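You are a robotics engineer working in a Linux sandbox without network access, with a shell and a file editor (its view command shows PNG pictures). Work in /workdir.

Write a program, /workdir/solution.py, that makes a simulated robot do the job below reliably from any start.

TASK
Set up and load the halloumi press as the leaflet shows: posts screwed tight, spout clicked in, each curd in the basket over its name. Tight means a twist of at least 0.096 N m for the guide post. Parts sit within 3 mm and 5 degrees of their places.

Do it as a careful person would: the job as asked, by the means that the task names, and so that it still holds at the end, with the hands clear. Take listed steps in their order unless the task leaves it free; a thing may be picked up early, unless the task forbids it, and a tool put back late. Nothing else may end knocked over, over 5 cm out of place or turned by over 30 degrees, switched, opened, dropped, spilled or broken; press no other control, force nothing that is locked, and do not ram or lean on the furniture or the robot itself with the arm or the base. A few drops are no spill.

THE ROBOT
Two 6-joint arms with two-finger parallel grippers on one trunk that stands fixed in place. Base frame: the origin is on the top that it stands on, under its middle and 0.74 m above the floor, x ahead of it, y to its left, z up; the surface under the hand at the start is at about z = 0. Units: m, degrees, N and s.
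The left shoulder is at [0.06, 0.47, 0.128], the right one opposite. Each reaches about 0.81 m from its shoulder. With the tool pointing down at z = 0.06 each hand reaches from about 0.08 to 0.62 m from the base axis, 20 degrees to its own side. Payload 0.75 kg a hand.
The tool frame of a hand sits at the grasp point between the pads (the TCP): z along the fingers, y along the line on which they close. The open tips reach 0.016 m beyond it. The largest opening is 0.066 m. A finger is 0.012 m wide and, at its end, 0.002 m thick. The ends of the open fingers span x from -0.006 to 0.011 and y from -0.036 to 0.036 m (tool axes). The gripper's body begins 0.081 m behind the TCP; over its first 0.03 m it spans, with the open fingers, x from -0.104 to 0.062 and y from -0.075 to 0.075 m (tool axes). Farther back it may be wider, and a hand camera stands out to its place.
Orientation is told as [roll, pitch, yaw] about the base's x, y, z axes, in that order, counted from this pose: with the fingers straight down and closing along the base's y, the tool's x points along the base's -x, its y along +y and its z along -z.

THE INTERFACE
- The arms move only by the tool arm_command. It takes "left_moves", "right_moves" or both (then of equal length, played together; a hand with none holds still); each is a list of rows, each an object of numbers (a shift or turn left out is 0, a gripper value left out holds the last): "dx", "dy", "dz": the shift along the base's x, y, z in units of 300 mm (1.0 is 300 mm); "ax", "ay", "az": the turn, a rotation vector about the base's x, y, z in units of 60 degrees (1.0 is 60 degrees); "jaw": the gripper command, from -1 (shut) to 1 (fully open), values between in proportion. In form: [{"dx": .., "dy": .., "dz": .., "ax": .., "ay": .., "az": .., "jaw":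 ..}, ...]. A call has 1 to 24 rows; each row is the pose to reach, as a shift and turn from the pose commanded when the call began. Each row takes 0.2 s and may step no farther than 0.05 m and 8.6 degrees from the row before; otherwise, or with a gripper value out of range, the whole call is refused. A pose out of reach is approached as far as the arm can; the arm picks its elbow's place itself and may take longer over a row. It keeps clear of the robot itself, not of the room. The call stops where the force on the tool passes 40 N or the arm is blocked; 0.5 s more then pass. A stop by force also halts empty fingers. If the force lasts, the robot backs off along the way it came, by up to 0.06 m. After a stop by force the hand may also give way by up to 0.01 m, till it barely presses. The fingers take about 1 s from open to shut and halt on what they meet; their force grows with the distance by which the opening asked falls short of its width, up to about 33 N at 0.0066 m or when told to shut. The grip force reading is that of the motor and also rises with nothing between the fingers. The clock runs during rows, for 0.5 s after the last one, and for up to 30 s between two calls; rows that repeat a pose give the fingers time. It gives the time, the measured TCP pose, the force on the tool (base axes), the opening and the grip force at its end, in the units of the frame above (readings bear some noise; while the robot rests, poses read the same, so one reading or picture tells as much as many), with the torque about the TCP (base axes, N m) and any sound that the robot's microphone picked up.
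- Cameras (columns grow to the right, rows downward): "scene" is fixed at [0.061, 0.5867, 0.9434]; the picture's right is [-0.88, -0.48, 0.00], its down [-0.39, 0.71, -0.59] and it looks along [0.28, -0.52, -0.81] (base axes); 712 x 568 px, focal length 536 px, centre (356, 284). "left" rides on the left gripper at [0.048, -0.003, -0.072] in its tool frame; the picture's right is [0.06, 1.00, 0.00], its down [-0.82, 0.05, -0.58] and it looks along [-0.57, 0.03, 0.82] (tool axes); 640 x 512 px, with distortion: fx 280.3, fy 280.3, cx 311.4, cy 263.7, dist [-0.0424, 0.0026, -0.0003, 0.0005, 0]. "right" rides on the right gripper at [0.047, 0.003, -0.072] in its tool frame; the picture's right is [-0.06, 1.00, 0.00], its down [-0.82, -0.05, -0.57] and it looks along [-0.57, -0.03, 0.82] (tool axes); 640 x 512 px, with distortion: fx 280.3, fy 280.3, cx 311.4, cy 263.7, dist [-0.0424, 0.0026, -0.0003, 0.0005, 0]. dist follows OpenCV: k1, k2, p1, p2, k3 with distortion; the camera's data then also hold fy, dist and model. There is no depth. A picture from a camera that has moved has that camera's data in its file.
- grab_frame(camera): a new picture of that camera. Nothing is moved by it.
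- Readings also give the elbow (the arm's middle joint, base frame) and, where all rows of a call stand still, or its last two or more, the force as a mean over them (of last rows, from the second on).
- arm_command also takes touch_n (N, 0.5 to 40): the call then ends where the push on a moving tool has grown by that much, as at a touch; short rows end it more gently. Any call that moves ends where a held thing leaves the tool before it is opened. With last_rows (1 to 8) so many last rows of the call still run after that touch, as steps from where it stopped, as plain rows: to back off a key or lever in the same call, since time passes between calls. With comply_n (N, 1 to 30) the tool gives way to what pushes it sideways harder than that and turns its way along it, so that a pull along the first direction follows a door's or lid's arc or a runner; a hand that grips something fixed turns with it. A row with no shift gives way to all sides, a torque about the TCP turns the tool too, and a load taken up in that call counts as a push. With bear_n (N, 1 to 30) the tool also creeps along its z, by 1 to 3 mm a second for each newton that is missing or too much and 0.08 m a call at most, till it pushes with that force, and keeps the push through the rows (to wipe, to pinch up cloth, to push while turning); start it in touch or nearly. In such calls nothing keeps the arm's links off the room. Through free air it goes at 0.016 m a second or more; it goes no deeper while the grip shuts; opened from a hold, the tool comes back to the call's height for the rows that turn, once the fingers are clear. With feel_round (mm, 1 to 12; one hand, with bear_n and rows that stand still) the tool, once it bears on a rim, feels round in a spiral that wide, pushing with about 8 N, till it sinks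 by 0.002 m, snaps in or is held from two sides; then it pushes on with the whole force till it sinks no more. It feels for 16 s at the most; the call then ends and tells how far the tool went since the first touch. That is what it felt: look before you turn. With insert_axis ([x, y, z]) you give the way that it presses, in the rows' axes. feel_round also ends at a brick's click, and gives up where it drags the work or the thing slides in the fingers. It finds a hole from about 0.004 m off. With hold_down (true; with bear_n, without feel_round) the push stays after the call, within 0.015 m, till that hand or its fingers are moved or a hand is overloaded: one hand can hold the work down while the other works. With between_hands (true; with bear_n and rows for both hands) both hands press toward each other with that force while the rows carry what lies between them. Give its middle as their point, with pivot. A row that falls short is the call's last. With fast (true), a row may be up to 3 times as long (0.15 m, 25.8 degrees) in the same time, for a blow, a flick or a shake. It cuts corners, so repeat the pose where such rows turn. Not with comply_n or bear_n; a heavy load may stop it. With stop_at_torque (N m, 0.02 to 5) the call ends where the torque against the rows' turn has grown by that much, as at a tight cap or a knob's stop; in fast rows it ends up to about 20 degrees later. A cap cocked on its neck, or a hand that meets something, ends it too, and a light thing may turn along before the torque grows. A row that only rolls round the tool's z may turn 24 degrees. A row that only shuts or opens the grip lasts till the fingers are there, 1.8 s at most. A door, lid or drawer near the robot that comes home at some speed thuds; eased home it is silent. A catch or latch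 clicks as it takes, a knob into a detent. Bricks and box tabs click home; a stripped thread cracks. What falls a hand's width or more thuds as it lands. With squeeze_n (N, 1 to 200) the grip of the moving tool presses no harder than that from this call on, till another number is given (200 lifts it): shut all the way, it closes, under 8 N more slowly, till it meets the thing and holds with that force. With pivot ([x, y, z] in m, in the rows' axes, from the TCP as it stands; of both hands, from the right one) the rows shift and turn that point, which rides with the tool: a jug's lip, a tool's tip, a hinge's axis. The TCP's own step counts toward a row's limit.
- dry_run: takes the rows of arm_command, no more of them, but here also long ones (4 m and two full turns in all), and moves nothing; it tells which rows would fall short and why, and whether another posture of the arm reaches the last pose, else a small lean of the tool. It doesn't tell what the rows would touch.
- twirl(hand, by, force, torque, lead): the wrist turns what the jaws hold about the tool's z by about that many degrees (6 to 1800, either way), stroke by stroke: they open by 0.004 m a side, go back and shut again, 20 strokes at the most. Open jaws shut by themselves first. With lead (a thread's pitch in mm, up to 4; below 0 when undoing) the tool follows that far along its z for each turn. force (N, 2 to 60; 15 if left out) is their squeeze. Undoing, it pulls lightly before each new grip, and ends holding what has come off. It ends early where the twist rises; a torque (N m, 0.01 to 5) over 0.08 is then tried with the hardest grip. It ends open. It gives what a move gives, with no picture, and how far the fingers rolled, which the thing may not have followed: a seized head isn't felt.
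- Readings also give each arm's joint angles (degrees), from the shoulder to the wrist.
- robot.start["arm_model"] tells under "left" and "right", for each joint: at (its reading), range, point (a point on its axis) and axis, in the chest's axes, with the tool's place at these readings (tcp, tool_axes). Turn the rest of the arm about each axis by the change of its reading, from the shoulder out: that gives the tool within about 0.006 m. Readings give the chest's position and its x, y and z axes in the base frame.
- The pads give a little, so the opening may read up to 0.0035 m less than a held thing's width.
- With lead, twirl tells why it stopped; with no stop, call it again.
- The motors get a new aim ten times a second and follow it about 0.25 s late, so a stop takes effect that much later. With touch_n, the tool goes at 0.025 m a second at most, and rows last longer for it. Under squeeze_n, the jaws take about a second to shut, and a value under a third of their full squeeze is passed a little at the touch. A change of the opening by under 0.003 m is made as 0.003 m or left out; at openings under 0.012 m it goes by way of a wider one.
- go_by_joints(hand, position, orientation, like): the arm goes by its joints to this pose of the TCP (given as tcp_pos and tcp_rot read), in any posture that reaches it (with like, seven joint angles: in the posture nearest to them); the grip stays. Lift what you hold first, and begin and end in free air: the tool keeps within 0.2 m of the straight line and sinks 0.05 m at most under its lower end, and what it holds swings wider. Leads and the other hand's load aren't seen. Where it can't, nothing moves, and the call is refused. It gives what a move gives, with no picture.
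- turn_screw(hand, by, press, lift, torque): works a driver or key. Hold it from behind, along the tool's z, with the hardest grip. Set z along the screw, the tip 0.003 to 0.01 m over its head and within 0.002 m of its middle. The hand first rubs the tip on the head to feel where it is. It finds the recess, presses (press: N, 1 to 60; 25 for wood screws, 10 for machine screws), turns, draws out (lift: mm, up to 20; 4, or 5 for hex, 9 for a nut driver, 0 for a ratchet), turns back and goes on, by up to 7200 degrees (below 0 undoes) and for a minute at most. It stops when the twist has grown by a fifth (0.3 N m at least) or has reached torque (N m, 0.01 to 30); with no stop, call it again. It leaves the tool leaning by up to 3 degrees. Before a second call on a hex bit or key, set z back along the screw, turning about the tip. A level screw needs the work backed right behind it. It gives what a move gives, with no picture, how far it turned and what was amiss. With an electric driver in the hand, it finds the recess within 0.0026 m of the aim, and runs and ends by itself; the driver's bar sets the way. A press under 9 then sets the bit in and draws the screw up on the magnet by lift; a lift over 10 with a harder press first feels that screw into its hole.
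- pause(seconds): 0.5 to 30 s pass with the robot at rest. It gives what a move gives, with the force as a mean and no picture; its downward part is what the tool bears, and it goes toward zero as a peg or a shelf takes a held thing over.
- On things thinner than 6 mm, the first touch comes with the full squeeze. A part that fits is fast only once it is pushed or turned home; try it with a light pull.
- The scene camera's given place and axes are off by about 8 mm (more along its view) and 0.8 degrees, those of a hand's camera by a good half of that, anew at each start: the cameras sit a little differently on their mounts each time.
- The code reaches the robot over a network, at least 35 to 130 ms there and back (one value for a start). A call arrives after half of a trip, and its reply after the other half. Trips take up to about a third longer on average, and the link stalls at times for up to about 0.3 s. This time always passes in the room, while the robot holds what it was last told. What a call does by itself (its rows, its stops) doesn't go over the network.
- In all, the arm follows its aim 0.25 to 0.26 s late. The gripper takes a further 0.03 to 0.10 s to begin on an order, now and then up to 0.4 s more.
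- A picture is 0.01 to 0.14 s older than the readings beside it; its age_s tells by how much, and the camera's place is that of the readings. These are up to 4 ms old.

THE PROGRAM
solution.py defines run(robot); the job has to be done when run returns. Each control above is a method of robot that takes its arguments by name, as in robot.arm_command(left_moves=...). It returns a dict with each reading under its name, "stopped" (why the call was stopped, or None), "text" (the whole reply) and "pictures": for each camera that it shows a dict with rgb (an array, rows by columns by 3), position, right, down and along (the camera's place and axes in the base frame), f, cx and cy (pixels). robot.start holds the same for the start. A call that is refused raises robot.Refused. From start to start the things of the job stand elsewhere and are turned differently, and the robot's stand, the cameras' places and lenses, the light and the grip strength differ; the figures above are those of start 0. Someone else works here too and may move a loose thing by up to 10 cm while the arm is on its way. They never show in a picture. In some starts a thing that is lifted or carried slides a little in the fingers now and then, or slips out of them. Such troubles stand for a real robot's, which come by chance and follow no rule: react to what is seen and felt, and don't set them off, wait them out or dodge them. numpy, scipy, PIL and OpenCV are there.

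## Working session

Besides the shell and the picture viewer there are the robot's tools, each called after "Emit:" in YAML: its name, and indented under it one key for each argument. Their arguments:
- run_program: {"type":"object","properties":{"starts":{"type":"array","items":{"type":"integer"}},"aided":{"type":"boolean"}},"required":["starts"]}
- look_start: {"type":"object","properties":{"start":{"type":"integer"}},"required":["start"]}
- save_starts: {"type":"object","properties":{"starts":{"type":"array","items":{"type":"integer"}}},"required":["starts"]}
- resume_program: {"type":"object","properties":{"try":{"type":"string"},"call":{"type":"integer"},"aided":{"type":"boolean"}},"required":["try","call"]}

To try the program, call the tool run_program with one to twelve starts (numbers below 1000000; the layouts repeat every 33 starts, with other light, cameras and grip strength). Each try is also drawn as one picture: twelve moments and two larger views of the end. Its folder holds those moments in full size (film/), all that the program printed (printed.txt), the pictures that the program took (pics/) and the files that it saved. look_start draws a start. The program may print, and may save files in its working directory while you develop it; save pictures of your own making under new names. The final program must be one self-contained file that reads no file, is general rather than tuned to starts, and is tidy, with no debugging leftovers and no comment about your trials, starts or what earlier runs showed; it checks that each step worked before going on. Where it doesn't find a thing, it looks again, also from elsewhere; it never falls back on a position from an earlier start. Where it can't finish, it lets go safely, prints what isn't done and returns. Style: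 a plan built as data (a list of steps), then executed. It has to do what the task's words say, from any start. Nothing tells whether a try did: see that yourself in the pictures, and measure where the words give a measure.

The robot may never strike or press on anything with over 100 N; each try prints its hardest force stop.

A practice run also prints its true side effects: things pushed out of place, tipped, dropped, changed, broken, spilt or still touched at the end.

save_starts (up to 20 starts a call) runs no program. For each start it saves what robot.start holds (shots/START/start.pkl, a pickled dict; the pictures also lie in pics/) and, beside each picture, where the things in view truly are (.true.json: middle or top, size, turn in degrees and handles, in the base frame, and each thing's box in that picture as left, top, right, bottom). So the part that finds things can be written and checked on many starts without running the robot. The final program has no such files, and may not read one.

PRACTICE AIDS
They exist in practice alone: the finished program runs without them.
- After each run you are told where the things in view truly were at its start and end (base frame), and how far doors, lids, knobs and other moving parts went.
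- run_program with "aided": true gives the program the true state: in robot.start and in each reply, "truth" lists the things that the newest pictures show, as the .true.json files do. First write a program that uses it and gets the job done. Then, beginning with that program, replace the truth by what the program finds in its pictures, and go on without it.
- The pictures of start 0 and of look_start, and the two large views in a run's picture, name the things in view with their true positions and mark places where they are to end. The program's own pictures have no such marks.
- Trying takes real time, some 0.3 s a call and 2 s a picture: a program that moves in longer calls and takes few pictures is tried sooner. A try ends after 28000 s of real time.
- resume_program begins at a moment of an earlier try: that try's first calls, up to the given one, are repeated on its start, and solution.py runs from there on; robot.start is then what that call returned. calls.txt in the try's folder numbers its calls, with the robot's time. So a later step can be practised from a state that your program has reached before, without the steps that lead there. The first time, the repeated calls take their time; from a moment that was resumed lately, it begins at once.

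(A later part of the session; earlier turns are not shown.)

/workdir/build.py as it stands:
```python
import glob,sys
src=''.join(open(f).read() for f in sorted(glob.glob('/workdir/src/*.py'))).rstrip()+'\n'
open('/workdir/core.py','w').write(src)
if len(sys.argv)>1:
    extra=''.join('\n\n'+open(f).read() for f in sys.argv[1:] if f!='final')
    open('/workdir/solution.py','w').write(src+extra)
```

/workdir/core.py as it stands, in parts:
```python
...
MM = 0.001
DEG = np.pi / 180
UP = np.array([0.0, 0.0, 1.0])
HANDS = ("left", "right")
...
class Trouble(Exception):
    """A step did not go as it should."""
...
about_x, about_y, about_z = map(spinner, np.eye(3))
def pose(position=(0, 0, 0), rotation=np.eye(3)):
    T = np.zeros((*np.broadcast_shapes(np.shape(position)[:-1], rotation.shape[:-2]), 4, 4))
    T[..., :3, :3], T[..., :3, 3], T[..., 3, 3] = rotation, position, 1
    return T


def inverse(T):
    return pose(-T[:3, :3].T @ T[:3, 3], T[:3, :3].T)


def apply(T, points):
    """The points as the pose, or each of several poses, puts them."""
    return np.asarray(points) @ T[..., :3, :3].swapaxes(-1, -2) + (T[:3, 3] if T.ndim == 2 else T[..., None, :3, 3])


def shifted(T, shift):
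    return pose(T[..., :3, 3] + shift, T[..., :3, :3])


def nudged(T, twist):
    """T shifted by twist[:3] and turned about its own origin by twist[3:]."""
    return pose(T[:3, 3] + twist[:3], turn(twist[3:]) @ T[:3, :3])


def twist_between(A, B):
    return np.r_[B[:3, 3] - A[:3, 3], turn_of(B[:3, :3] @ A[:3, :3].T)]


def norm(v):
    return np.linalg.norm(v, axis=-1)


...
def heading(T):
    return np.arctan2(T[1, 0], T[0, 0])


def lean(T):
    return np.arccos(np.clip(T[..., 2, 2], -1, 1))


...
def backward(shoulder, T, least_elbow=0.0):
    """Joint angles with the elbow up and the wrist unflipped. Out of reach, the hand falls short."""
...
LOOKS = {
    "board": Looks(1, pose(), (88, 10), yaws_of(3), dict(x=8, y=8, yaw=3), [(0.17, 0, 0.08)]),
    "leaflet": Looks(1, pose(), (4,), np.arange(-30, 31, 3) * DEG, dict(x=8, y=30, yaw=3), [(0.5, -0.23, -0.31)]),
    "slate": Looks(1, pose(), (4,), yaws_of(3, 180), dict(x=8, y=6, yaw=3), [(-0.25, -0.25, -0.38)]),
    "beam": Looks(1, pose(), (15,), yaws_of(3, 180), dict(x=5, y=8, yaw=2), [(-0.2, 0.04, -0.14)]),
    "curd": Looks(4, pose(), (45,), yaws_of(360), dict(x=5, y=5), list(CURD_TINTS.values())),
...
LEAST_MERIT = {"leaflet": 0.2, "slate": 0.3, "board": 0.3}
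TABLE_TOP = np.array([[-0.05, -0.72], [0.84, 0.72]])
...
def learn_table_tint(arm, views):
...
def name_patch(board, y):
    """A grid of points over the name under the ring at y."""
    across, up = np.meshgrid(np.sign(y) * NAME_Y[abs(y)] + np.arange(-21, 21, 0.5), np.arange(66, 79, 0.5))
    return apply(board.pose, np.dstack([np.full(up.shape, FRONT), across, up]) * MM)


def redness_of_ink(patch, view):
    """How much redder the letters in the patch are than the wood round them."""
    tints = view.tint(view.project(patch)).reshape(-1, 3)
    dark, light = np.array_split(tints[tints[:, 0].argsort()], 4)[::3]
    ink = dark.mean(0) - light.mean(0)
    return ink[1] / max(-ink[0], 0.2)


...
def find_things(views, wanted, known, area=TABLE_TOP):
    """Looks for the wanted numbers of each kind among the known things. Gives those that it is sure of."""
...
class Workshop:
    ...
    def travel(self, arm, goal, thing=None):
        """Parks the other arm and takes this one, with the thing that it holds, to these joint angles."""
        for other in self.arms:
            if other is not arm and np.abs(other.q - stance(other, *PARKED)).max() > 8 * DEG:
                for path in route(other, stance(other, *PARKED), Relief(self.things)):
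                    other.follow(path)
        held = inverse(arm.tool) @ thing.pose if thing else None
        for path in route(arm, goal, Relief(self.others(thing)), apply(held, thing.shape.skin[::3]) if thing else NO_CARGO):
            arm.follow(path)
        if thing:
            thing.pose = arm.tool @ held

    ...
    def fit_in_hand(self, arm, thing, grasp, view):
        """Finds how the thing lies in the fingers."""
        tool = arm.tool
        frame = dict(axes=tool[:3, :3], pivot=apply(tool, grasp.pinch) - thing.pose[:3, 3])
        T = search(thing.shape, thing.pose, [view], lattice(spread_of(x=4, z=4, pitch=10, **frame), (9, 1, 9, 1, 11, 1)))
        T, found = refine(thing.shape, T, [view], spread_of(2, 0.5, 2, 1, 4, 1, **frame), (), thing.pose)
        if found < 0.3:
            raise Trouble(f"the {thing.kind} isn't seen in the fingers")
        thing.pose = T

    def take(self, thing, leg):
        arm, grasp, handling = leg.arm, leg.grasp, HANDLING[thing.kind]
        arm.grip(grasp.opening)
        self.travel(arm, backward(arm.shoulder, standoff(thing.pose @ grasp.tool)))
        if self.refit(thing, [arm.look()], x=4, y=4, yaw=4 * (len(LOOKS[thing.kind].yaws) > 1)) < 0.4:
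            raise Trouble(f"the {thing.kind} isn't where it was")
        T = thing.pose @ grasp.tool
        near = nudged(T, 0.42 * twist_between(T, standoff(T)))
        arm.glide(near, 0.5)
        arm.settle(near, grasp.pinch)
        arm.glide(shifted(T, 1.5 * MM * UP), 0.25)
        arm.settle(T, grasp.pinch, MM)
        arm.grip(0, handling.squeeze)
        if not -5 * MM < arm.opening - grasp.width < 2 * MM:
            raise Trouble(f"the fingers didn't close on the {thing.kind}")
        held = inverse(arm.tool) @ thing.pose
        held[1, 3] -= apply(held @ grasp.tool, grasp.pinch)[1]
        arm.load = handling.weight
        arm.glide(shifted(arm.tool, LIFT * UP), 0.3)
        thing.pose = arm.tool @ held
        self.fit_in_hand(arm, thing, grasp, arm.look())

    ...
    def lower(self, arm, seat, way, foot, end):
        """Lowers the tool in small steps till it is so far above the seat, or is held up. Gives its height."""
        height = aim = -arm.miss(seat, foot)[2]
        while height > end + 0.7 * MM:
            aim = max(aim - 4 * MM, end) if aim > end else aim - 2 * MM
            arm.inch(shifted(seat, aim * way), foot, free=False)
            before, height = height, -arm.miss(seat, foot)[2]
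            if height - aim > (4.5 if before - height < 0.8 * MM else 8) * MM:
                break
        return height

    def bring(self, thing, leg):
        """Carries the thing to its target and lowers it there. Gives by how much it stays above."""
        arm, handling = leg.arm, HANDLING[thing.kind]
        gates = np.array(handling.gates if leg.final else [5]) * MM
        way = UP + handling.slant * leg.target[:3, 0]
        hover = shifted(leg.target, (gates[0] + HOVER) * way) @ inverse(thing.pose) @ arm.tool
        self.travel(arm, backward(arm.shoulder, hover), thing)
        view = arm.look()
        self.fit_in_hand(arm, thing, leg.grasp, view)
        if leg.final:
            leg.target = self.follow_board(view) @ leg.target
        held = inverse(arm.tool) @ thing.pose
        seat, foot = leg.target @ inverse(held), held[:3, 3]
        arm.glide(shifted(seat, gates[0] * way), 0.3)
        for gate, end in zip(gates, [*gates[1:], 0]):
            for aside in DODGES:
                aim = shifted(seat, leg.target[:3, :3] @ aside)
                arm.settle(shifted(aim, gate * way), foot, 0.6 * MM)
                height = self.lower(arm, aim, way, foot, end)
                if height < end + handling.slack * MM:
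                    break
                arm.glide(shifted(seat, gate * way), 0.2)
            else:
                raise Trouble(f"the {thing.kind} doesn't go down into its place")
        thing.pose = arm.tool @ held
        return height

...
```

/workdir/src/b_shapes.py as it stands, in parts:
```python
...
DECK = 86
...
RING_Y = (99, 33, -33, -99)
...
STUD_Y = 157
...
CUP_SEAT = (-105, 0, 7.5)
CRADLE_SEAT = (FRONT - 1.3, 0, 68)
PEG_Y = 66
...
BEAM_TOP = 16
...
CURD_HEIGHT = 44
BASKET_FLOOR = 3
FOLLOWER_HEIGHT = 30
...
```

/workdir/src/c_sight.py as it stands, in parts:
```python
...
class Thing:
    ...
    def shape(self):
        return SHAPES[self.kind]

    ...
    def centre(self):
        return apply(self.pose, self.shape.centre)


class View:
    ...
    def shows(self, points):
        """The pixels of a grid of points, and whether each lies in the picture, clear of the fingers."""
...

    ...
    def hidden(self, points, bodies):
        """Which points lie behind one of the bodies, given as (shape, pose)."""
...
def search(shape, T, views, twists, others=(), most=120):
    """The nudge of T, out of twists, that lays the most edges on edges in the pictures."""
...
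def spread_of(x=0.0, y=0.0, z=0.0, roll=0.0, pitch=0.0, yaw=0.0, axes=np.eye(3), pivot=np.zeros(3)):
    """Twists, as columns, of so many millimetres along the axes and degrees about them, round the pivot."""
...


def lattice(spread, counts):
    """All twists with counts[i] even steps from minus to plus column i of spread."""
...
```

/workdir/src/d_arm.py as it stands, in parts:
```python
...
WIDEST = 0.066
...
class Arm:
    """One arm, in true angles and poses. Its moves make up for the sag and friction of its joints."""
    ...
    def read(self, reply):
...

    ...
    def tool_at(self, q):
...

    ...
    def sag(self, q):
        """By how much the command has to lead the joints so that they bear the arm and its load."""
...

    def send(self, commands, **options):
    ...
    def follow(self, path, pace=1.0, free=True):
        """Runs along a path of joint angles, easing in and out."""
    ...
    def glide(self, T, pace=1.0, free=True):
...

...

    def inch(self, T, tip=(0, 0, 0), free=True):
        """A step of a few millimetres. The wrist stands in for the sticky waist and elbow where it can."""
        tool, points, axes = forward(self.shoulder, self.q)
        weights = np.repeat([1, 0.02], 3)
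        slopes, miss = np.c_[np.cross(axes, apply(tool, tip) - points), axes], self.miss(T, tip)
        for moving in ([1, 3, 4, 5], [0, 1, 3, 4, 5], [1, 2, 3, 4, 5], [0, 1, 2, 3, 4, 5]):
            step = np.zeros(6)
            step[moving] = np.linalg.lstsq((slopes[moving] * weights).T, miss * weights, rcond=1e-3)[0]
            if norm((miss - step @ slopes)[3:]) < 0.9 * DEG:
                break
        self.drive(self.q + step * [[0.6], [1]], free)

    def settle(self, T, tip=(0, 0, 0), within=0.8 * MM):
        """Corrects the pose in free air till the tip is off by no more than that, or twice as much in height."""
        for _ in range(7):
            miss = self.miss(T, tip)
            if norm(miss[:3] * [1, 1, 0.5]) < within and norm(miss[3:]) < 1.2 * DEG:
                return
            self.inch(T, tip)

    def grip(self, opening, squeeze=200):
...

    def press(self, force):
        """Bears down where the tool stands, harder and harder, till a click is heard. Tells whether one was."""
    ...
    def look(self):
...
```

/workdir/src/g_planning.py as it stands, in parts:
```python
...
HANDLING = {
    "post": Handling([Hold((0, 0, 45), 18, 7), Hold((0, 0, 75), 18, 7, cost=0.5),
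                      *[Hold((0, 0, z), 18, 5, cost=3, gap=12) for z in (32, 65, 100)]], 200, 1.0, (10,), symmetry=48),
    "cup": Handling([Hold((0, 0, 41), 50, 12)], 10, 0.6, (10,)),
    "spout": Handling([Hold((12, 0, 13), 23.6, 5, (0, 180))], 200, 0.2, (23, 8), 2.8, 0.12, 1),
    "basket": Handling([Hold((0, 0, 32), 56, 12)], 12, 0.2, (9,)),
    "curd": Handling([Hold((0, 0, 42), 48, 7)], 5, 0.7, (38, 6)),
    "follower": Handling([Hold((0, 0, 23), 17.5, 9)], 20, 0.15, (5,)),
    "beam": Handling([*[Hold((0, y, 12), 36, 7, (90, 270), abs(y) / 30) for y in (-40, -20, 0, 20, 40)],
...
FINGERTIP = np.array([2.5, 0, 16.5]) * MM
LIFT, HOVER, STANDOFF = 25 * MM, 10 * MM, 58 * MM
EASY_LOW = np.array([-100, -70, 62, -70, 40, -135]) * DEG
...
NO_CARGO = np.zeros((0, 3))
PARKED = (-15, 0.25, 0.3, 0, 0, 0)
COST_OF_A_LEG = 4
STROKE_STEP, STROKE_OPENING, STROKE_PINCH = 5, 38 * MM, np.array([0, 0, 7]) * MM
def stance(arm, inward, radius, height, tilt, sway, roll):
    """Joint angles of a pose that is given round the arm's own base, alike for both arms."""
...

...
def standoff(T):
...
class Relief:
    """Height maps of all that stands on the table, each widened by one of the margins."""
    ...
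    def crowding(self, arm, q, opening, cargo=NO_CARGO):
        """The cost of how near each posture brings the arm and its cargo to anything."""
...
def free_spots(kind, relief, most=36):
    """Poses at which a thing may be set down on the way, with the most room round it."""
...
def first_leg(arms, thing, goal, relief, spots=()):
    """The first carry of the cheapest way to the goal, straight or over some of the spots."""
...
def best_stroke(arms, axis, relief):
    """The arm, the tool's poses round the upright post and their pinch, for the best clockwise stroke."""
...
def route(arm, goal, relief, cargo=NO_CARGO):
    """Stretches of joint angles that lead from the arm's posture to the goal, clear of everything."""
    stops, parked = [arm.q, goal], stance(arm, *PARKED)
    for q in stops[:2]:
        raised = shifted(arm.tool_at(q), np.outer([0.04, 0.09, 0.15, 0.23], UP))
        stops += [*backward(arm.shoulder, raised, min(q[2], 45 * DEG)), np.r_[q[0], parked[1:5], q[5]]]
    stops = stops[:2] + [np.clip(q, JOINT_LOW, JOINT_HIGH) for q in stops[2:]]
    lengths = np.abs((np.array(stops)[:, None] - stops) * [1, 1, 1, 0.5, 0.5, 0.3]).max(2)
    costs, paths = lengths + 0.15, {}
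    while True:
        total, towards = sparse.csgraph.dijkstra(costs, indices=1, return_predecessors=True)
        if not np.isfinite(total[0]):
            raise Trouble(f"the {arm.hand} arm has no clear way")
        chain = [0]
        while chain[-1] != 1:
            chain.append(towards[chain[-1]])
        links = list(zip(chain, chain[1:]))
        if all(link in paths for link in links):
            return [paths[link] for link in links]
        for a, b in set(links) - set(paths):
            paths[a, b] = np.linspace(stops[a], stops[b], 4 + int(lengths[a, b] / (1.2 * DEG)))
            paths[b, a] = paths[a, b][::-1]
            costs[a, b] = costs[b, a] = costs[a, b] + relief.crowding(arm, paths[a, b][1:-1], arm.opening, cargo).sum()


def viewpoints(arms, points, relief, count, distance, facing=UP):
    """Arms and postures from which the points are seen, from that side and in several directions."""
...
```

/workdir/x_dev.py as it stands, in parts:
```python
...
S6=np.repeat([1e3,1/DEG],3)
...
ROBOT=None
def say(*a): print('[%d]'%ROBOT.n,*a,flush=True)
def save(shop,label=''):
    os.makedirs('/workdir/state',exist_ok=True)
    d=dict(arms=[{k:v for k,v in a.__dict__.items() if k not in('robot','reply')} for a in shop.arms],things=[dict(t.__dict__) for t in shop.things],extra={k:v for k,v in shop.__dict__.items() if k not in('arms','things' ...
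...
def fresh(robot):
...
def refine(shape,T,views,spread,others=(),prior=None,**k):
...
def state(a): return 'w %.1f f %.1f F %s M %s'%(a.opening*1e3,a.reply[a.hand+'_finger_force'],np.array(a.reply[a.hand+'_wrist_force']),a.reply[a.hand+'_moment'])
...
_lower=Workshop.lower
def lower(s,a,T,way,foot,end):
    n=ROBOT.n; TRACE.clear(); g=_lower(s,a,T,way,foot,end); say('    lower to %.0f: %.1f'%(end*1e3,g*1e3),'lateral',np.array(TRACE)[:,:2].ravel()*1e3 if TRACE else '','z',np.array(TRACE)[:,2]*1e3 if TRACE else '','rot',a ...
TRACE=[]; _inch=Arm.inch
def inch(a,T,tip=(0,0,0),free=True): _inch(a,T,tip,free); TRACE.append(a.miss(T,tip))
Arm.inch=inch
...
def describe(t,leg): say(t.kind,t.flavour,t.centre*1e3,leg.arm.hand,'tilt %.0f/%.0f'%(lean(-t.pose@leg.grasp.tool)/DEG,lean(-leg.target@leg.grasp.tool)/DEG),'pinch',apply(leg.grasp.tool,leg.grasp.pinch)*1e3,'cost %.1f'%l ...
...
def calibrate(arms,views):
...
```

```bash
cd /workdir && cat > src/h_workshop.py <<'E'


# -------------------------------------------------------------------- looking

SURVEY = [(-15, 0.26, 0.28, -8, 0, 25), (-15, 0.40, 0.26, 8, -20, -20), (0, 0.47, 0.24, 10, 0, 0),
          (20, 0.46, 0.25, 8, 18, 25), (17, 0.37, 0.27, 0, 0, -60), (17, 0.24, 0.32, 0, 22, 0),
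          (45, 0.25, 0.28, -12, 0, -25), (49, 0.38, 0.29, 12, -22, 15), (45, 0.52, 0.28, 24, 0, -15),
          (70, 0.47, 0.26, 10, 15, 0), (75, 0.38, 0.25, -5, 0, 60), (85, 0.27, 0.29, -5, -18, 0)]
SCENERY = ("board", "leaflet", "slate")
PATCHES = np.array([(x, y, 0) for x in (0.15, 0.4, 0.65) for y in (-0.5, -0.25, 0, 0.25, 0.5)])
PATCH = np.array([(x, y, 0.03) for x in (-0.1, 0, 0.1) for y in (-0.1, 0, 0.1)])


class Table:
    """The two arms, and what their cameras have shown of the things on the table."""

    def __init__(self, robot):
        self.arms, self.things, self.names = [Arm(robot, hand) for hand in HANDS], [], {}

    def all_of(self, kind):
        return [thing for thing in self.things if thing.kind == kind]

    def others(self, thing):
        return [other for other in self.things if other is not thing and not other.lost]

    @property
    def board(self):
        return self.all_of("board")[0]

    def park(self, arm):
        if np.abs(arm.q - stance(arm, *PARKED)).max() > 8 * DEG:
            for path in route(arm, stance(arm, *PARKED), Relief(self.others(None))):
                arm.follow(path)

    def travel(self, arm, goal, thing=None):
        """Parks the other arm and takes this one, with the thing that it holds, to these joint angles."""
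        self.park(self.arms[arm is self.arms[0]])
        held = inverse(arm.tool) @ thing.pose if thing else None
        cargo = apply(held, thing.shape.skin[::3]) if thing else NO_CARGO
        try:
            for path in route(arm, goal, Relief(self.others(thing)), cargo):
                arm.follow(path)
        finally:
            if thing:
                thing.pose = arm.tool @ held

    def look_at(self, points, count, distance, facing=UP):
        views = []
        for arm, q in viewpoints(self.arms, points, Relief(self.others(None)), count, distance, facing):
            if arm.jaw < WIDEST:
                self.travel(arm, q)
                arm.grip(WIDEST)
            self.travel(arm, q)
            views.append(arm.look())
        return views

    def survey(self):
        """Looks over the whole table, calibrates the arms by those pictures and finds all the things."""
        views = []
        for arm in self.arms:
            arm.follow(np.linspace(arm.q, stance(arm, *PARKED)))
        for arm in self.arms:
            for place in SURVEY:
                arm.follow(np.linspace(arm.q, stance(arm, *place)))
                views.append(arm.look())
            arm.follow(np.linspace(arm.q, stance(arm, *PARKED)))
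        if calibrate(self.arms, views) > 0.6:
            raise Trouble("the pictures of the table don't agree with each other")
        for arm in self.arms:
            learn_table_tint(arm, [view for view in views if view.arm is arm])
        self.things = find_things(views, dict.fromkeys(SCENERY, 1), [])
        if not self.all_of("board") or not self.all_of("leaflet"):
            raise Trouble("the board or the leaflet isn't seen")
        self.things += find_things(views, {kind: LOOKS[kind].count for kind in HANDLING}, self.things)
        for kind in HANDLING:
            missing = LOOKS[kind].count - len(self.all_of(kind))
            self.things += [Thing(kind, self.board.pose, lost=True) for _ in range(missing)]

    def read_names(self):
        """Reads the names on the board's front by the colour of their letters."""
        for count, pair in itertools.product((1, 3), (RING_Y[:2], RING_Y[2:])):
            patches = {y: name_patch(self.board, y) for y in pair if y not in self.names}
            if patches:
                points = np.vstack([patch[::12, ::20].reshape(-1, 3) for patch in patches.values()])
                for view in self.look_at(points, count, 0.16, -self.board.pose[:3, 0]):
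                    for y, patch in patches.items():
                        seen = patch[::6, ::6].reshape(-1, 3) - self.board.pose[:3, 0] * MM
                        bodies = [(thing.shape, thing.pose) for thing in self.others(None)]
                        if view.shows(patch)[1].all() and view.hidden(seen, bodies).mean() < 0.15:
                            redness = redness_of_ink(patch, view)
                            self.names[y] = "chilli" if redness > 0.25 else "mint" if redness < -0.2 else "plain"
        if len(self.names) < len(RING_Y):
            raise Trouble("the names can't all be read")

    def find_again(self, thing):
        """Looks for a lost thing round its last place, and then all over the table."""
        last = thing.centre * [1, 1, 0]
        for middle in [last, *PATCHES[norm(PATCHES - last).argsort()]]:
            views = self.look_at(middle + PATCH, 4, 0.24)
            area = (middle[:2] + [[-0.2], [0.2]]).clip(*TABLE_TOP)
            for found in find_things(views, {thing.kind: 1}, self.others(thing), area):
                thing.pose, thing.flavour, thing.lost, thing.placed = found.pose, found.flavour, False, False
                return
        raise Trouble(f"a {thing.kind} isn't found")

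    def refit(self, thing, views, **play):
        """Fits the thing anew within that play, if the pictures bear it out. Tells whether they do."""
        others = self.others(thing)
        spread = spread_of(**play, axes=about_z(heading(thing.pose)), pivot=thing.pose[:3, :3] @ thing.shape.centre)
        steps = [(5 if len(play) > 3 else 9) * (size > 0) for size in norm(spread.T)]
        T = search(thing.shape, thing.pose, views, lattice(spread, steps), others)
        T, found = refine(thing.shape, T, views, spread / 2, others, thing.pose)
        if merit_of(Thing(thing.kind, T), found, views, others) < LEAST_MERIT.get(thing.kind, 0.4):
            return False
        thing.pose = T
        return True

    def follow_board(self, views):
        """Corrects the board's pose, and that of all that is on it, by these pictures. Gives the shift."""
        board, others = self.board, self.others(self.board)
        T = search(board.shape, board.pose, views, lattice(spread_of(x=3, y=3), (13, 13, 1, 1, 1, 1)), others)
        pivot = (views[0].tool[:3, 3] - T[:3, 3]) * [1, 1, 0]
        T, found = refine(board.shape, T, views, spread_of(1, 1, 0.15, yaw=0.15, pivot=pivot), others, board.pose)
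        shift = T @ inverse(board.pose) if found > 0.3 else np.eye(4)
        for thing in self.things:
            if thing is board or thing.placed:
                thing.pose = shift @ thing.pose
        return shift


# ------------------------------------------------------------------- handling

DODGES = np.array([(0, 0, 0), (0, 0, 0), (0, 1, 0), (0, -1, 0), (1.5, 0, 0), (-1.5, 0, 0)]) * MM
TIGHT = 0.096
MOST_TURNING = 9 * 360
HARDEST_PRESS = 50
PLACE_SHIFT, PLACE_TURN = 2.3 * MM, 4 * DEG
ATTEMPTS = 5


class Workshop(Table):
    """What the hands do with the things."""

    def fit_in_hand(self, arm, thing, grasp, view):
        """Finds how the thing lies in the fingers."""
        tool, others = arm.tool, self.others(thing)
        frame = dict(axes=tool[:3, :3], pivot=apply(tool, grasp.pinch) - thing.pose[:3, 3])
        twists = lattice(spread_of(x=4, z=4, pitch=10, **frame), (9, 1, 9, 1, 11, 1))
        T = search(thing.shape, thing.pose, [view], twists, others)
        T, found = refine(thing.shape, T, [view], spread_of(2, 0.5, 2, 1, 4, 1, **frame), others, thing.pose)
        if found < 0.3 or not arm.holding:
            raise Trouble(f"the {thing.kind} isn't seen in the fingers")
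        thing.pose = T

    def sight(self, arm, thing):
        """Checks from where the hand is that the thing is still there, and corrects its pose."""
        thing.lost = not self.refit(thing, [arm.look()], x=4, y=4, yaw=4 * (len(LOOKS[thing.kind].yaws) > 1))
        if thing.lost:
            raise Trouble(f"the {thing.kind} isn't where it was")

    def take(self, thing, leg):
        arm, grasp, handling = leg.arm, leg.grasp, HANDLING[thing.kind]
        self.travel(arm, backward(arm.shoulder, standoff(thing.pose @ grasp.tool)))
        arm.grip(grasp.opening)
        self.sight(arm, thing)
        T = thing.pose @ grasp.tool
        near = nudged(T, 0.42 * twist_between(T, standoff(T)))
        arm.glide(near, 0.5)
        arm.settle(near, grasp.pinch)
        self.sight(arm, thing)
        T = thing.pose @ grasp.tool
        arm.glide(shifted(T, 1.5 * MM * UP), 0.25)
        arm.settle(T, grasp.pinch, MM)
        arm.grip(0, handling.squeeze)
        if not -5 * MM < arm.opening - grasp.width < 2 * MM:
            arm.grip(grasp.opening)
            thing.lost = True
            raise Trouble(f"the fingers didn't close on the {thing.kind}")
        held = inverse(arm.tool) @ thing.pose
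        held[1, 3] -= apply(held @ grasp.tool, grasp.pinch)[1]
        arm.load = handling.weight
        arm.glide(shifted(arm.tool, LIFT * UP), 0.3)
        thing.pose = arm.tool @ held
        self.fit_in_hand(arm, thing, grasp, arm.look())

    def lower(self, arm, seat, way, foot, end, arc):
        """Lowers the tool in small steps till it is so far above the seat, or is held up. Gives its height."""
        height = aim = -arm.miss(seat, foot)[2]
        while height > end + 0.7 * MM:
            aim = max(aim - 4 * MM, end) if aim > end else aim - 2 * MM
            arm.inch(shifted(seat, aim * way), foot, arc, free=False)
            before, height = height, -arm.miss(seat, foot)[2]
            if height - aim > (4.5 if before - height < 0.8 * MM else 8) * MM:
                break
        return height

    def aim(self, thing, leg):
        """Looks at the held thing and the board. Gives the tool's pose with the thing at its target."""
        view = leg.arm.look()
        self.fit_in_hand(leg.arm, thing, leg.grasp, view)
        if leg.final:
            leg.target = self.follow_board([view]) @ leg.target
        return leg.target @ inverse(thing.pose) @ leg.arm.tool

    def bring(self, thing, leg):
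        """Carries the thing to its target and lowers it there."""
        arm, handling = leg.arm, HANDLING[thing.kind]
        gates, arc = np.array(handling.gates if leg.final else [5]) * MM, min(1.2 * DEG, 1.2 * MM / thing.shape.radius)
        way = UP + handling.slant * leg.target[:3, 0]
        hover = shifted(leg.target, (gates[0] + HOVER) * way) @ inverse(thing.pose) @ arm.tool
        self.travel(arm, backward(arm.shoulder, hover), thing)
        for gate, end in zip(gates, [*gates[1:], 0]):
            for aside in DODGES:
                seat = self.aim(thing, leg)
                held = inverse(seat) @ leg.target
                seat, foot = shifted(seat, leg.target[:3, :3] @ aside), held[:3, 3]
                arm.settle(shifted(seat, gate * way), foot, 0.6 * MM, arc)
                down = self.lower(arm, seat, way, foot, end, arc) < end + handling.slack * MM
                if not down:
                    arm.glide(shifted(seat, (gate + 2 * MM) * way), 0.2)
                thing.pose = arm.tool @ held
                if down:
                    break
            else:
                raise Trouble(f"the {thing.kind} doesn't go down into its place")

    def let_go(self, arm, opening):
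        arm.load = 0.0
        arm.send([arm.reading + arm.sag(arm.reading)] * 2)
        arm.grip(opening)
        arm.glide(standoff(arm.tool), 0.3)

    def click(self, arm):
        if not arm.press(HARDEST_PRESS):
            raise Trouble("the spout doesn't click in")

    def screw(self, post):
        """Turns the post on its stud, stroke by stroke, till it resists with more than the twist that is asked."""
        def axis():
            return pose(post.pose[:3, 3])

        def sweep(start):
            path = backward(arm.shoulder, axis() @ stroke @ inverse(axis() @ stroke[0]) @ start) if False else None

        arm, stroke = best_stroke(self.arms, axis(), Relief(self.others(post)))
        self.travel(arm, backward(arm.shoulder, standoff(standoff(axis() @ stroke[0]))))
        arm.grip(STROKE_OPENING)
        arm.glide(standoff(axis() @ stroke[0]), 0.5)
        idle, firm = None, 0
        for _ in range(MOST_TURNING // (STROKE_STEP * len(stroke))):
            view = arm.look()
            self.follow_board([view])
            if not self.refit(post, [view], x=3, y=3, z=1.5):
                raise Trouble("the post isn't seen on its stud")
            path = backward(arm.shoulder, axis() @ stroke)
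            arm.glide(axis() @ stroke[0], 0.3)
            arm.settle(axis() @ stroke[0], STROKE_PINCH)
            if idle is not None:
                arm.grip(0)
            twists = []
            for stretch in np.array_split(path[1:], 1 + len(path) // 15):
                arm.drive(stretch, free=False, relax=False)
                twists.append(arm.twist)
            arm.grip(STROKE_OPENING)
            idle = np.array(twists) if idle is None else idle
            firm = firm + 1 if np.abs(twists - idle).mean() > TIGHT else 0
            if firm == 2:
                return arm.glide(standoff(arm.tool), 0.3)
            arm.follow(path[::-1])
        raise Trouble("the post doesn't get tight")

    def is_in_place(self, thing, step):
        miss = inverse(step.place(self.board)) @ thing.pose
        turned = lean(miss) if HANDLING[thing.kind].symmetry > 2 else max(lean(miss), np.arcsin(abs(miss[1, 0])))
        return norm(miss[:3, 3]) < PLACE_SHIFT and turned < PLACE_TURN

    def check(self, thing, step, arm):
        """Checks by sight that the thing sits in its place; in doubt, from more sides."""
        views = [arm.look()]
        for _ in range(2):
            self.follow_board(views)
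            thing.pose = step.place(self.board)
            seen = self.refit(thing, views, x=3, y=3, z=3, roll=4, pitch=4)
            if seen and self.is_in_place(thing, step):
                return
            views += self.look_at(apply(thing.pose, thing.shape.skin[::40]), 2, 0.15)
        thing.placed, thing.lost = False, not seen
        raise Trouble(f"the {thing.kind} doesn't sit in its place")

    def plan_leg(self, thing, goal):
        relief = Relief(self.others(thing))
        leg = first_leg(self.arms, thing, goal, relief)
        return leg if leg.cost < 3 * COST_OF_A_LEG else first_leg(self.arms, thing, goal, relief, free_spots(thing.kind, relief))

    def choose(self, step):
        """The loose thing that suits the step and is the easiest to bring."""
        for thing in self.things:
            if thing.lost:
                self.find_again(thing)
        flavour = self.names[step.seat[1]] if step.kind == "curd" else ""
        loose = [thing for thing in self.all_of(step.kind) if not thing.placed and thing.flavour == flavour]
        if not loose:
            raise Trouble(f"no {flavour} {step.kind} is left")
        goal = step.place(self.board)
        return min(loose, key=lambda thing: (first_leg(self.arms, thing, goal, Relief(self.others(thing))).cost,
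                                             abs(thing.centre[1])))

    def fit(self, step):
        """Takes a part to the step's place, by way of other spots where no one grasp serves, and fastens it."""
        thing = self.choose(step)
        for _ in range(4):
            leg = self.plan_leg(thing, step.place(self.board))
            if leg.arm is None:
                break
            self.carried = thing, replace(leg, target=thing.pose, final=False)
            self.take(thing, leg)
            self.bring(thing, leg)
            if leg.final and step.fastening == "click":
                self.click(leg.arm)
            self.let_go(leg.arm, leg.grasp.opening)
            self.carried, thing.placed = None, leg.final
            if leg.final:
                if step.fastening == "screw":
                    self.screw(thing)
                return self.check(thing, step, min(self.arms, key=lambda arm: norm(arm.tool[:3, 3] - thing.centre)))
        raise Trouble(f"no hand can bring the {thing.kind} to its place")

    def recover(self):
        """After trouble: sets down what is held where it was taken, and draws the hand back."""
        if self.carried:
            (thing, leg), self.carried = self.carried, None
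            if leg.arm.holding:
                self.bring(thing, leg)
            elif leg.arm.jaw == 0:
                thing.lost = True
            self.let_go(leg.arm, leg.grasp.opening)


# ------------------------------------------------------------------- the plan

@dataclass
class Step:
    """A part, its seat and heading on the board, in millimetres and degrees, and how it is made fast there."""
    kind: str
    seat: tuple
    yaw: float = 0.0
    fastening: str = ""

    def place(self, board):
        return board.pose @ pose(np.array(self.seat) * MM, about_z(self.yaw * DEG))


CURD_SEAT = DECK + BASKET_FLOOR
FOLLOWER_SEAT = CURD_SEAT + CURD_HEIGHT
BEAM_SEAT = FOLLOWER_SEAT + FOLLOWER_HEIGHT
PLAN = [
    *[Step("post", (0, y, DECK), fastening="screw") for y in (STUD_Y, -STUD_Y)],
    Step("cup", CUP_SEAT),
    Step("spout", CRADLE_SEAT, 180, "click"),
    *[Step("basket", (0, y, DECK)) for y in RING_Y],
    *[Step("curd", (0, y, CURD_SEAT)) for y in RING_Y],
    *[Step("follower", (0, y, FOLLOWER_SEAT)) for y in RING_Y],
    Step("beam", (0, 0, BEAM_SEAT)),
    *[Step("weight", (0, y, BEAM_SEAT + BEAM_TOP)) for y in (PEG_Y, -PEG_Y)],
]
E
python3 - <<'E'
import re
s=open('src/h_workshop.py').read()
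s=s.replace('''        def sweep(start):
            path = backward(arm.shoulder, axis() @ stroke @ inverse(axis() @ stroke[0]) @ start) if False else None

''','')
s=s.replace('''    """What the hands do with the things."""
''','''    """What the hands do with the things."""
    carried = None
''')
open('src/h_workshop.py','w').write(s)
s=open('src/d_arm.py').read()
s=s.replace("def inch(self, T, tip=(0, 0, 0), free=True):","def inch(self, T, tip, arc, free=True):")
s=s.replace("if norm((miss - step @ slopes)[3:]) < 0.9 * DEG:","if norm((miss - step @ slopes)[3:]) < 0.75 * arc:")
s=s.replace('''        self.drive(self.q + step * [[0.6], [1]], free)''','''        self.drive(self.q + step * np.linspace(0.6, 1, 2 + int(norm(miss[:3]) / (6 * MM)))[:, None], free)''')
s=s.replace("def settle(self, T, tip=(0, 0, 0), within=0.8 * MM):","def settle(self, T, tip, within=0.8 * MM, arc=1.2 * DEG):")
s=s.replace('''and norm(miss[3:]) < 1.2 * DEG:
                return
            self.inch(T, tip)''','''and norm(miss[3:]) < arc:
                return
            if norm(miss[:3]) > 6 * MM or norm(miss[3:]) > 3 * DEG:
                self.glide(T, 0.3)
            else:
                self.inch(T, tip, arc)''')
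s=s.replace("np.linspace(0.6, 1, 2 + int(norm(miss[:3]) / (6 * MM)))[:, None]","[[0.6], [1]]")
open('src/d_arm.py','w').write(s)
s=open('src/g_planning.py').read()
s=s.replace("200, 1.0, (10,), symmetry=48)","200, 1.0, (14,), 6, symmetry=48)")
s=s.replace('''            costs[a, b] = costs[b, a] = costs[a, b] + relief.crowding(arm, paths[a, b][1:-1], arm.opening, cargo).sum()
''','''            tools = arm.tool_at(paths[a, b])
            low = apply(tools[1:], np.vstack([FINGERTIP, cargo]))[..., 2].min(1) < CRUISING_HEIGHT
            costs[a, b] += 20 * norm(np.diff(tools[:, :2, 3], axis=0)) @ low
            costs[a, b] = costs[b, a] = costs[a, b] + relief.crowding(arm, paths[a, b][1:-1], arm.opening, cargo).sum()
''')
s=s.replace("LIFT, HOVER, STANDOFF = 25 * MM, 10 * MM, 58 * MM","LIFT, HOVER, STANDOFF, CRUISING_HEIGHT = 25 * MM, 10 * MM, 58 * MM, 62 * MM")
open('src/g_planning.py','w').write(s)

s=open('x_dev.py').read()
s=s.replace("def lower(s,a,T,way,foot,end):","def lower(s,a,T,way,foot,end,arc):").replace("_lower(s,a,T,way,foot,end)","_lower(s,a,T,way,foot,end,arc)")
s=s.replace("def inch(a,T,tip=(0,0,0),free=True): _inch(a,T,tip,free)","def inch(a,T,tip,arc,free=True): _inch(a,T,tip,arc,free)")
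s=s.replace("def say(*a): print('[%d]'%ROBOT.n,*a,flush=True)","""def say(*a):
    with open('log.txt','a') as f: print('[%d]'%ROBOT.n,*a,file=f)
def shout(*a): say(*a); print('[%d]'%ROBOT.n,*a,flush=True)""")
s+='''
_take=Workshop.take
def take(s,t,leg): describe(t,leg); _take(s,t,leg)
Workshop.take=take
_drive=Arm.drive
def drive(a,T,free=True,relax=True):
    _drive(a,T,free,relax)
    if not relax: say('    stroke',state(a),'lag',np.round((T[-1]-a.q)/DEG,2).tolist(),'off',a.miss(a.tool_at(T[-1]),STROKE_PINCH)[:3]*1e3)
    elif a.load<0: say('    press',a.load,a.miss(a.tool_at(T[-1]),STROKE_PINCH)*S6,state(a))
Arm.drive=drive
_merit=merit_of
def merit_of(t,found,views,others):
    m=_merit(t,found,views,others)
    if traceback.extract_stack()[-2].name=='refit': say('      merit %.2f'%m)
    return m
_inplace=Workshop.is_in_place
def inplace(s,t,step):
    r=_inplace(s,t,step); say('    place',t.kind,twist_between(np.eye(4),inverse(step.place(s.board))@t.pose)*S6,r); return r
Workshop.is_in_place=inplace
_follow=Table.follow_board
def follow_board(s,v):
    r=_follow(s,v); say('      board at',s.board.pose[:3,3]*1e3,'%.2f'%(heading(s.board.pose)/DEG)); return r
Table.follow_board=follow_board
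def work(shop,steps):
    for i in steps:
        step=PLAN[i]; say('=== STEP',i,step); shop.at=i; save(shop)
        for attempt in range(3):
            try:
                shop.fit(step); break
            except Trouble as e:
                shout('TROUBLE step',i,step.kind,e)
                try: shop.recover()
                except Trouble as e: shout('  RECOVERY FAILED',e); return
        else: return
    for a in shop.arms: shop.park(a)
    shout('DONE')
'''
open('x_dev.py','w').write(s)
E
cat > x_e1.py <<'E'
def run(robot):
    shop=fresh(robot); shop.survey(); shop.read_names(); say(shop.names,[(t.flavour,t.lost) for t in shop.all_of('curd')])
    work(shop,range(len(PLAN)))
E
python3 build.py x_dev.py x_e1.py && python3 -c "import solution"
```

```text
(no output)
```

Emit:
run_program:
  starts: [0,1,3,21]

```text
start 0: the program ran to its end; ended at 360 s after 147 calls; force stops 0; side effects: none; picture: runs/026_start0/film.png
truly, at the start (base frame, m): draining board middle [0.38, -0.047, 0.048], turned -90.0 degrees; whey cup middle [0.281, -0.529, 0.023], turned 87.0 degrees; rush basket middle [0.28, 0.264, 0.018], turned 64.0 degrees; plain curd middle [0.272, -0.384, 0.022], turned 71.0 degrees; curd follower middle [0.547, 0.263, 0.015], turned 32.0 degrees; rush basket middle [0.165, 0.239, 0.018], turned 116.0 degrees; mint curd middle [0.156, -0.302, 0.022], turned -140.0 degrees; curd follower middle [0.433, 0.327, 0.015], turned -145.0 degrees; rush basket middle [0.187, 0.356, 0.018], turned -160.0 degrees; plain curd middle [0.711, -0.398, 0.022], turned -105.0 degrees; curd follower middle [0.644, 0.276, 0.015], turned -104.0 degrees; rush basket middle [0.43, 0.202, 0.018], turned 147.0 degrees; chilli curd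 middle [0.462, -0.403, 0.022], turned -178.0 degrees; curd follower middle [0.567, 0.356, 0.015], turned -12.0 degrees; press beam middle [0.238, -0.02, 0.028], turned -92.0 degrees; press weight middle [0.46, -0.502, 0.015], turned 145.0 degrees
truly, at the end (base frame, m): draining board middle [0.38, -0.047, 0.048], turned -89.0 degrees; whey cup middle [0.281, -0.529, 0.023], turned 87.0 degrees; rush basket middle [0.28, 0.264, 0.018], turned 64.0 degrees; plain curd middle [0.272, -0.384, 0.022], turned 71.0 degrees; curd follower middle [0.547, 0.263, 0.015], turned 32.0 degrees; rush basket middle [0.165, 0.239, 0.018], turned 116.0 degrees; mint curd middle [0.156, -0.302, 0.022], turned -140.0 degrees; curd follower middle [0.433, 0.327, 0.015], turned -145.0 degrees; rush basket middle [0.187, 0.356, 0.018], turned -160.0 degrees; plain curd middle [0.711, -0.398, 0.022], turned -105.0 degrees; curd follower middle [0.644, 0.276, 0.015], turned -104.0 degrees; rush basket middle [0.43, 0.202, 0.018], turned 147.0 degrees; chilli curd middle [0.462, -0.403, 0.022], turned -178.0 degrees; curd follower middle [0.567, 0.356, 0.015], turned -12.0 degrees; press beam middle [0.238, -0.02, 0.028], turned -92.0 degrees; press weight middle [0.46, -0.502, 0.015], turned 145.0 degrees
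[106] TROUBLE step 0 post the left arm has no straight way there
[119] TROUBLE step 0 post the right arm has no clear way
[138] TROUBLE step 0 post the right arm has no clear way

start 1: the program ran to its end; ended at 1191 s after 476 calls; force stops 2, the hardest at 52 N; side effects: none; picture: runs/026_start1/film.png
truly, at the start (base frame, m): draining board middle [0.437, 0.057, 0.048], turned -87.0 degrees; whey cup middle [0.283, -0.1, 0.023], turned -99.0 degrees; rush basket middle [0.342, 0.306, 0.018], turned -139.0 degrees; plain curd middle [0.278, -0.189, 0.028], turned 23.0 degrees; curd follower middle [0.273, 0.394, 0.015], turned 154.0 degrees; rush basket middle [0.556, 0.487, 0.018], turned 112.0 degrees; mint curd middle [0.109, -0.135, 0.022], turned -20.0 degrees; curd follower middle [0.191, 0.302, 0.015], turned 118.0 degrees; rush basket middle [0.459, 0.32, 0.018], turned 70.0 degrees; plain curd middle [0.551, -0.199, 0.028], turned -87.0 degrees; curd follower middle [0.247, 0.496, 0.015], turned 71.0 degrees; rush basket middle [0.54, 0.295, 0.018], turned -90.0 degrees; chilli curd middle [0.713, -0.363, 0.022], turned -91.0 degrees; curd follower middle [0.663, 0.345, 0.015], turned 114.0 degrees; press beam middle [0.196, 0.036, 0.028], turned -93.0 degrees; press weight middle [0.274, -0.437, 0.015], turned 158.0 degrees
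truly, at the end (base frame, m): draining board middle [0.409, 0.088, 0.098], turned -71.0 degrees; whey cup middle [0.46, 0.104, 0.133], turned 126.0 degrees; rush basket middle [0.342, 0.306, 0.018], turned -139.0 degrees; plain curd middle [0.278, -0.189, 0.028], turned 23.0 degrees; curd follower middle [0.273, 0.394, 0.015], turned 154.0 degrees; rush basket middle [0.556, 0.487, 0.018], turned 112.0 degrees; mint curd middle [0.109, -0.135, 0.022], turned -20.0 degrees; curd follower middle [0.191, 0.302, 0.015], turned 118.0 degrees; rush basket middle [0.459, 0.32, 0.018], turned 70.0 degrees; plain curd middle [0.551, -0.199, 0.028], turned -87.0 degrees; curd follower middle [0.247, 0.496, 0.015], turned 71.0 degrees; rush basket middle [0.54, 0.295, 0.018], turned -90.0 degrees; chilli curd middle [0.713, -0.363, 0.022], turned -91.0 degrees; curd follower middle [0.663, 0.345, 0.015], turned 114.0 degrees; press beam middle [0.196, 0.036, 0.028], turned -93.0 degrees; press weight middle [0.274, -0.437, 0.015], turned 158.0 degrees
[453] TROUBLE step 3 spout the spout doesn't sit in its place
[472] TROUBLE step 3 spout the left arm was stopped: stopped in row 8 (left hand): the force on the tool passed its limit at 42 N (the readings are from after the stop); the commanded pose is now the measured one
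[476] TROUBLE step 3 spout the left arm was stopped: stopped in row 6 (left hand): the force on the tool passed its limit at 52 N (the readings are from after the stop); the commanded pose is now the measured one

start 3: the program ran to its end; ended at 802 s after 299 calls; force stops 2, the hardest at 49 N; side effects: none; picture: runs/026_start3/film.png
truly, at the start (base frame, m): draining board middle [0.428, -0.093, 0.048], turned -91.0 degrees; whey cup middle [0.241, -0.146, 0.023], turned -80.0 degrees; rush basket middle [0.225, 0.245, 0.018], turned 82.0 degrees; plain curd middle [0.539, -0.564, 0.022], turned -144.0 degrees; curd follower middle [0.531, 0.339, 0.015], turned -159.0 degrees; rush basket middle [0.341, 0.203, 0.018], turned 14.0 degrees; mint curd middle [0.421, -0.589, 0.022], turned 5.0 degrees; curd follower middle [0.432, 0.159, 0.015], turned -76.0 degrees; rush basket middle [0.676, 0.175, 0.018], turned -175.0 degrees; curd follower middle [0.32, 0.307, 0.015], turned -59.0 degrees; rush basket middle [0.547, 0.189, 0.018], turned 53.0 degrees; chilli curd middle [0.403, -0.427, 0.022], turned -103.0 degrees; curd follower middle [0.428, 0.289, 0.015], turned -112.0 degrees; press beam middle [0.142, -0.011, 0.028], turned 92.0 degrees; press weight middle [0.379, -0.519, 0.015], turned 9.0 degrees; press weight middle [0.225, -0.423, 0.015], turned 74.0 degrees
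truly, at the end (base frame, m): draining board middle [0.416, -0.044, 0.048], turned -52.0 degrees; whey cup middle [0.241, -0.146, 0.023], turned -80.0 degrees; rush basket middle [0.225, 0.245, 0.018], turned 82.0 degrees; plain curd middle [0.539, -0.564, 0.022], turned -144.0 degrees; curd follower middle [0.531, 0.339, 0.015], turned -159.0 degrees; rush basket middle [0.341, 0.203, 0.018], turned 14.0 degrees; mint curd middle [0.421, -0.589, 0.022], turned 5.0 degrees; curd follower middle [0.422, 0.178, 0.015], turned -84.0 degrees; rush basket middle [0.676, 0.175, 0.018], turned -175.0 degrees; plain curd middle [0.149, -0.239, 0.022], turned 71.0 degrees; curd follower middle [0.32, 0.307, 0.015], turned -59.0 degrees; rush basket middle [0.547, 0.189, 0.018], turned 53.0 degrees; chilli curd middle [0.403, -0.427, 0.022], turned -103.0 degrees; curd follower middle [0.428, 0.289, 0.015], turned -112.0 degrees; press beam middle [0.142, -0.011, 0.028], turned 92.0 degrees; press weight middle [0.379, -0.519, 0.015], turned 9.0 degrees
[233] TROUBLE step 0 post the post doesn't sit in its place
[279] TROUBLE step 0 post the left arm was stopped: stopped in row 8 (left hand): the force on the tool passed its limit at 49 N (the readings are from after the stop); the commanded pose is now the measured one
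[299] TROUBLE step 0 post the left arm was stopped: stopped in row 11 (left hand): the force on the tool passed its limit at 41 N (the readings are from after the stop); the commanded pose is now the measured one

start 21: the program ran to its end; ended at 1207 s after 451 calls; force stops 0; side effects: none; picture: runs/026_start21/film.png
truly, at the start (base frame, m): draining board middle [0.459, -0.028, 0.048], turned -93.0 degrees; whey cup middle [0.233, -0.38, 0.023], turned 66.0 degrees; rush basket middle [0.321, 0.243, 0.018], turned -167.0 degrees; plain curd middle [0.693, -0.316, 0.022], turned -111.0 degrees; curd follower middle [0.2, 0.257, 0.015], turned 65.0 degrees; rush basket middle [0.457, 0.271, 0.018], turned 173.0 degrees; mint curd middle [0.298, -0.511, 0.022], turned 57.0 degrees; curd follower middle [0.41, 0.396, 0.015], turned 177.0 degrees; rush basket middle [0.716, 0.305, 0.018], turned -175.0 degrees; plain curd middle [0.479, -0.402, 0.022], turned 36.0 degrees; curd follower middle [0.314, 0.338, 0.015], turned 28.0 degrees; rush basket middle [0.602, 0.281, 0.018], turned 114.0 degrees; chilli curd middle [0.109, -0.028, 0.022], turned 8.0 degrees; curd follower middle [0.59, 0.381, 0.015], turned -57.0 degrees; press beam middle [0.22, -0.05, 0.028], turned -90.0 degrees; press weight middle [0.388, -0.41, 0.015], turned 86.0 degrees
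truly, at the end (base frame, m): draining board middle [0.457, -0.029, 0.048], turned -93.0 degrees; whey cup middle [0.233, -0.38, 0.023], turned 66.0 degrees; rush basket middle [0.321, 0.243, 0.018], turned -167.0 degrees; plain curd middle [0.693, -0.316, 0.022], turned -111.0 degrees; curd follower middle [0.2, 0.257, 0.015], turned 65.0 degrees; rush basket middle [0.457, 0.271, 0.018], turned 173.0 degrees; mint curd middle [0.298, -0.511, 0.022], turned 57.0 degrees; curd follower middle [0.41, 0.396, 0.015], turned 177.0 degrees; rush basket middle [0.716, 0.305, 0.018], turned -175.0 degrees; plain curd middle [0.479, -0.402, 0.022], turned 36.0 degrees; curd follower middle [0.314, 0.338, 0.015], turned 28.0 degrees; rush basket middle [0.602, 0.281, 0.018], turned 114.0 degrees; chilli curd middle [0.109, -0.028, 0.022], turned 8.0 degrees; curd follower middle [0.59, 0.381, 0.015], turned -57.0 degrees; press beam middle [0.22, -0.05, 0.028], turned -90.0 degrees; press weight middle [0.388, -0.41, 0.015], turned 86.0 degrees
[451] TROUBLE step 1 post the post isn't seen on its stud
[451] TROUBLE step 1 post no  post is left
[451] TROUBLE step 1 post no  post is left
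```

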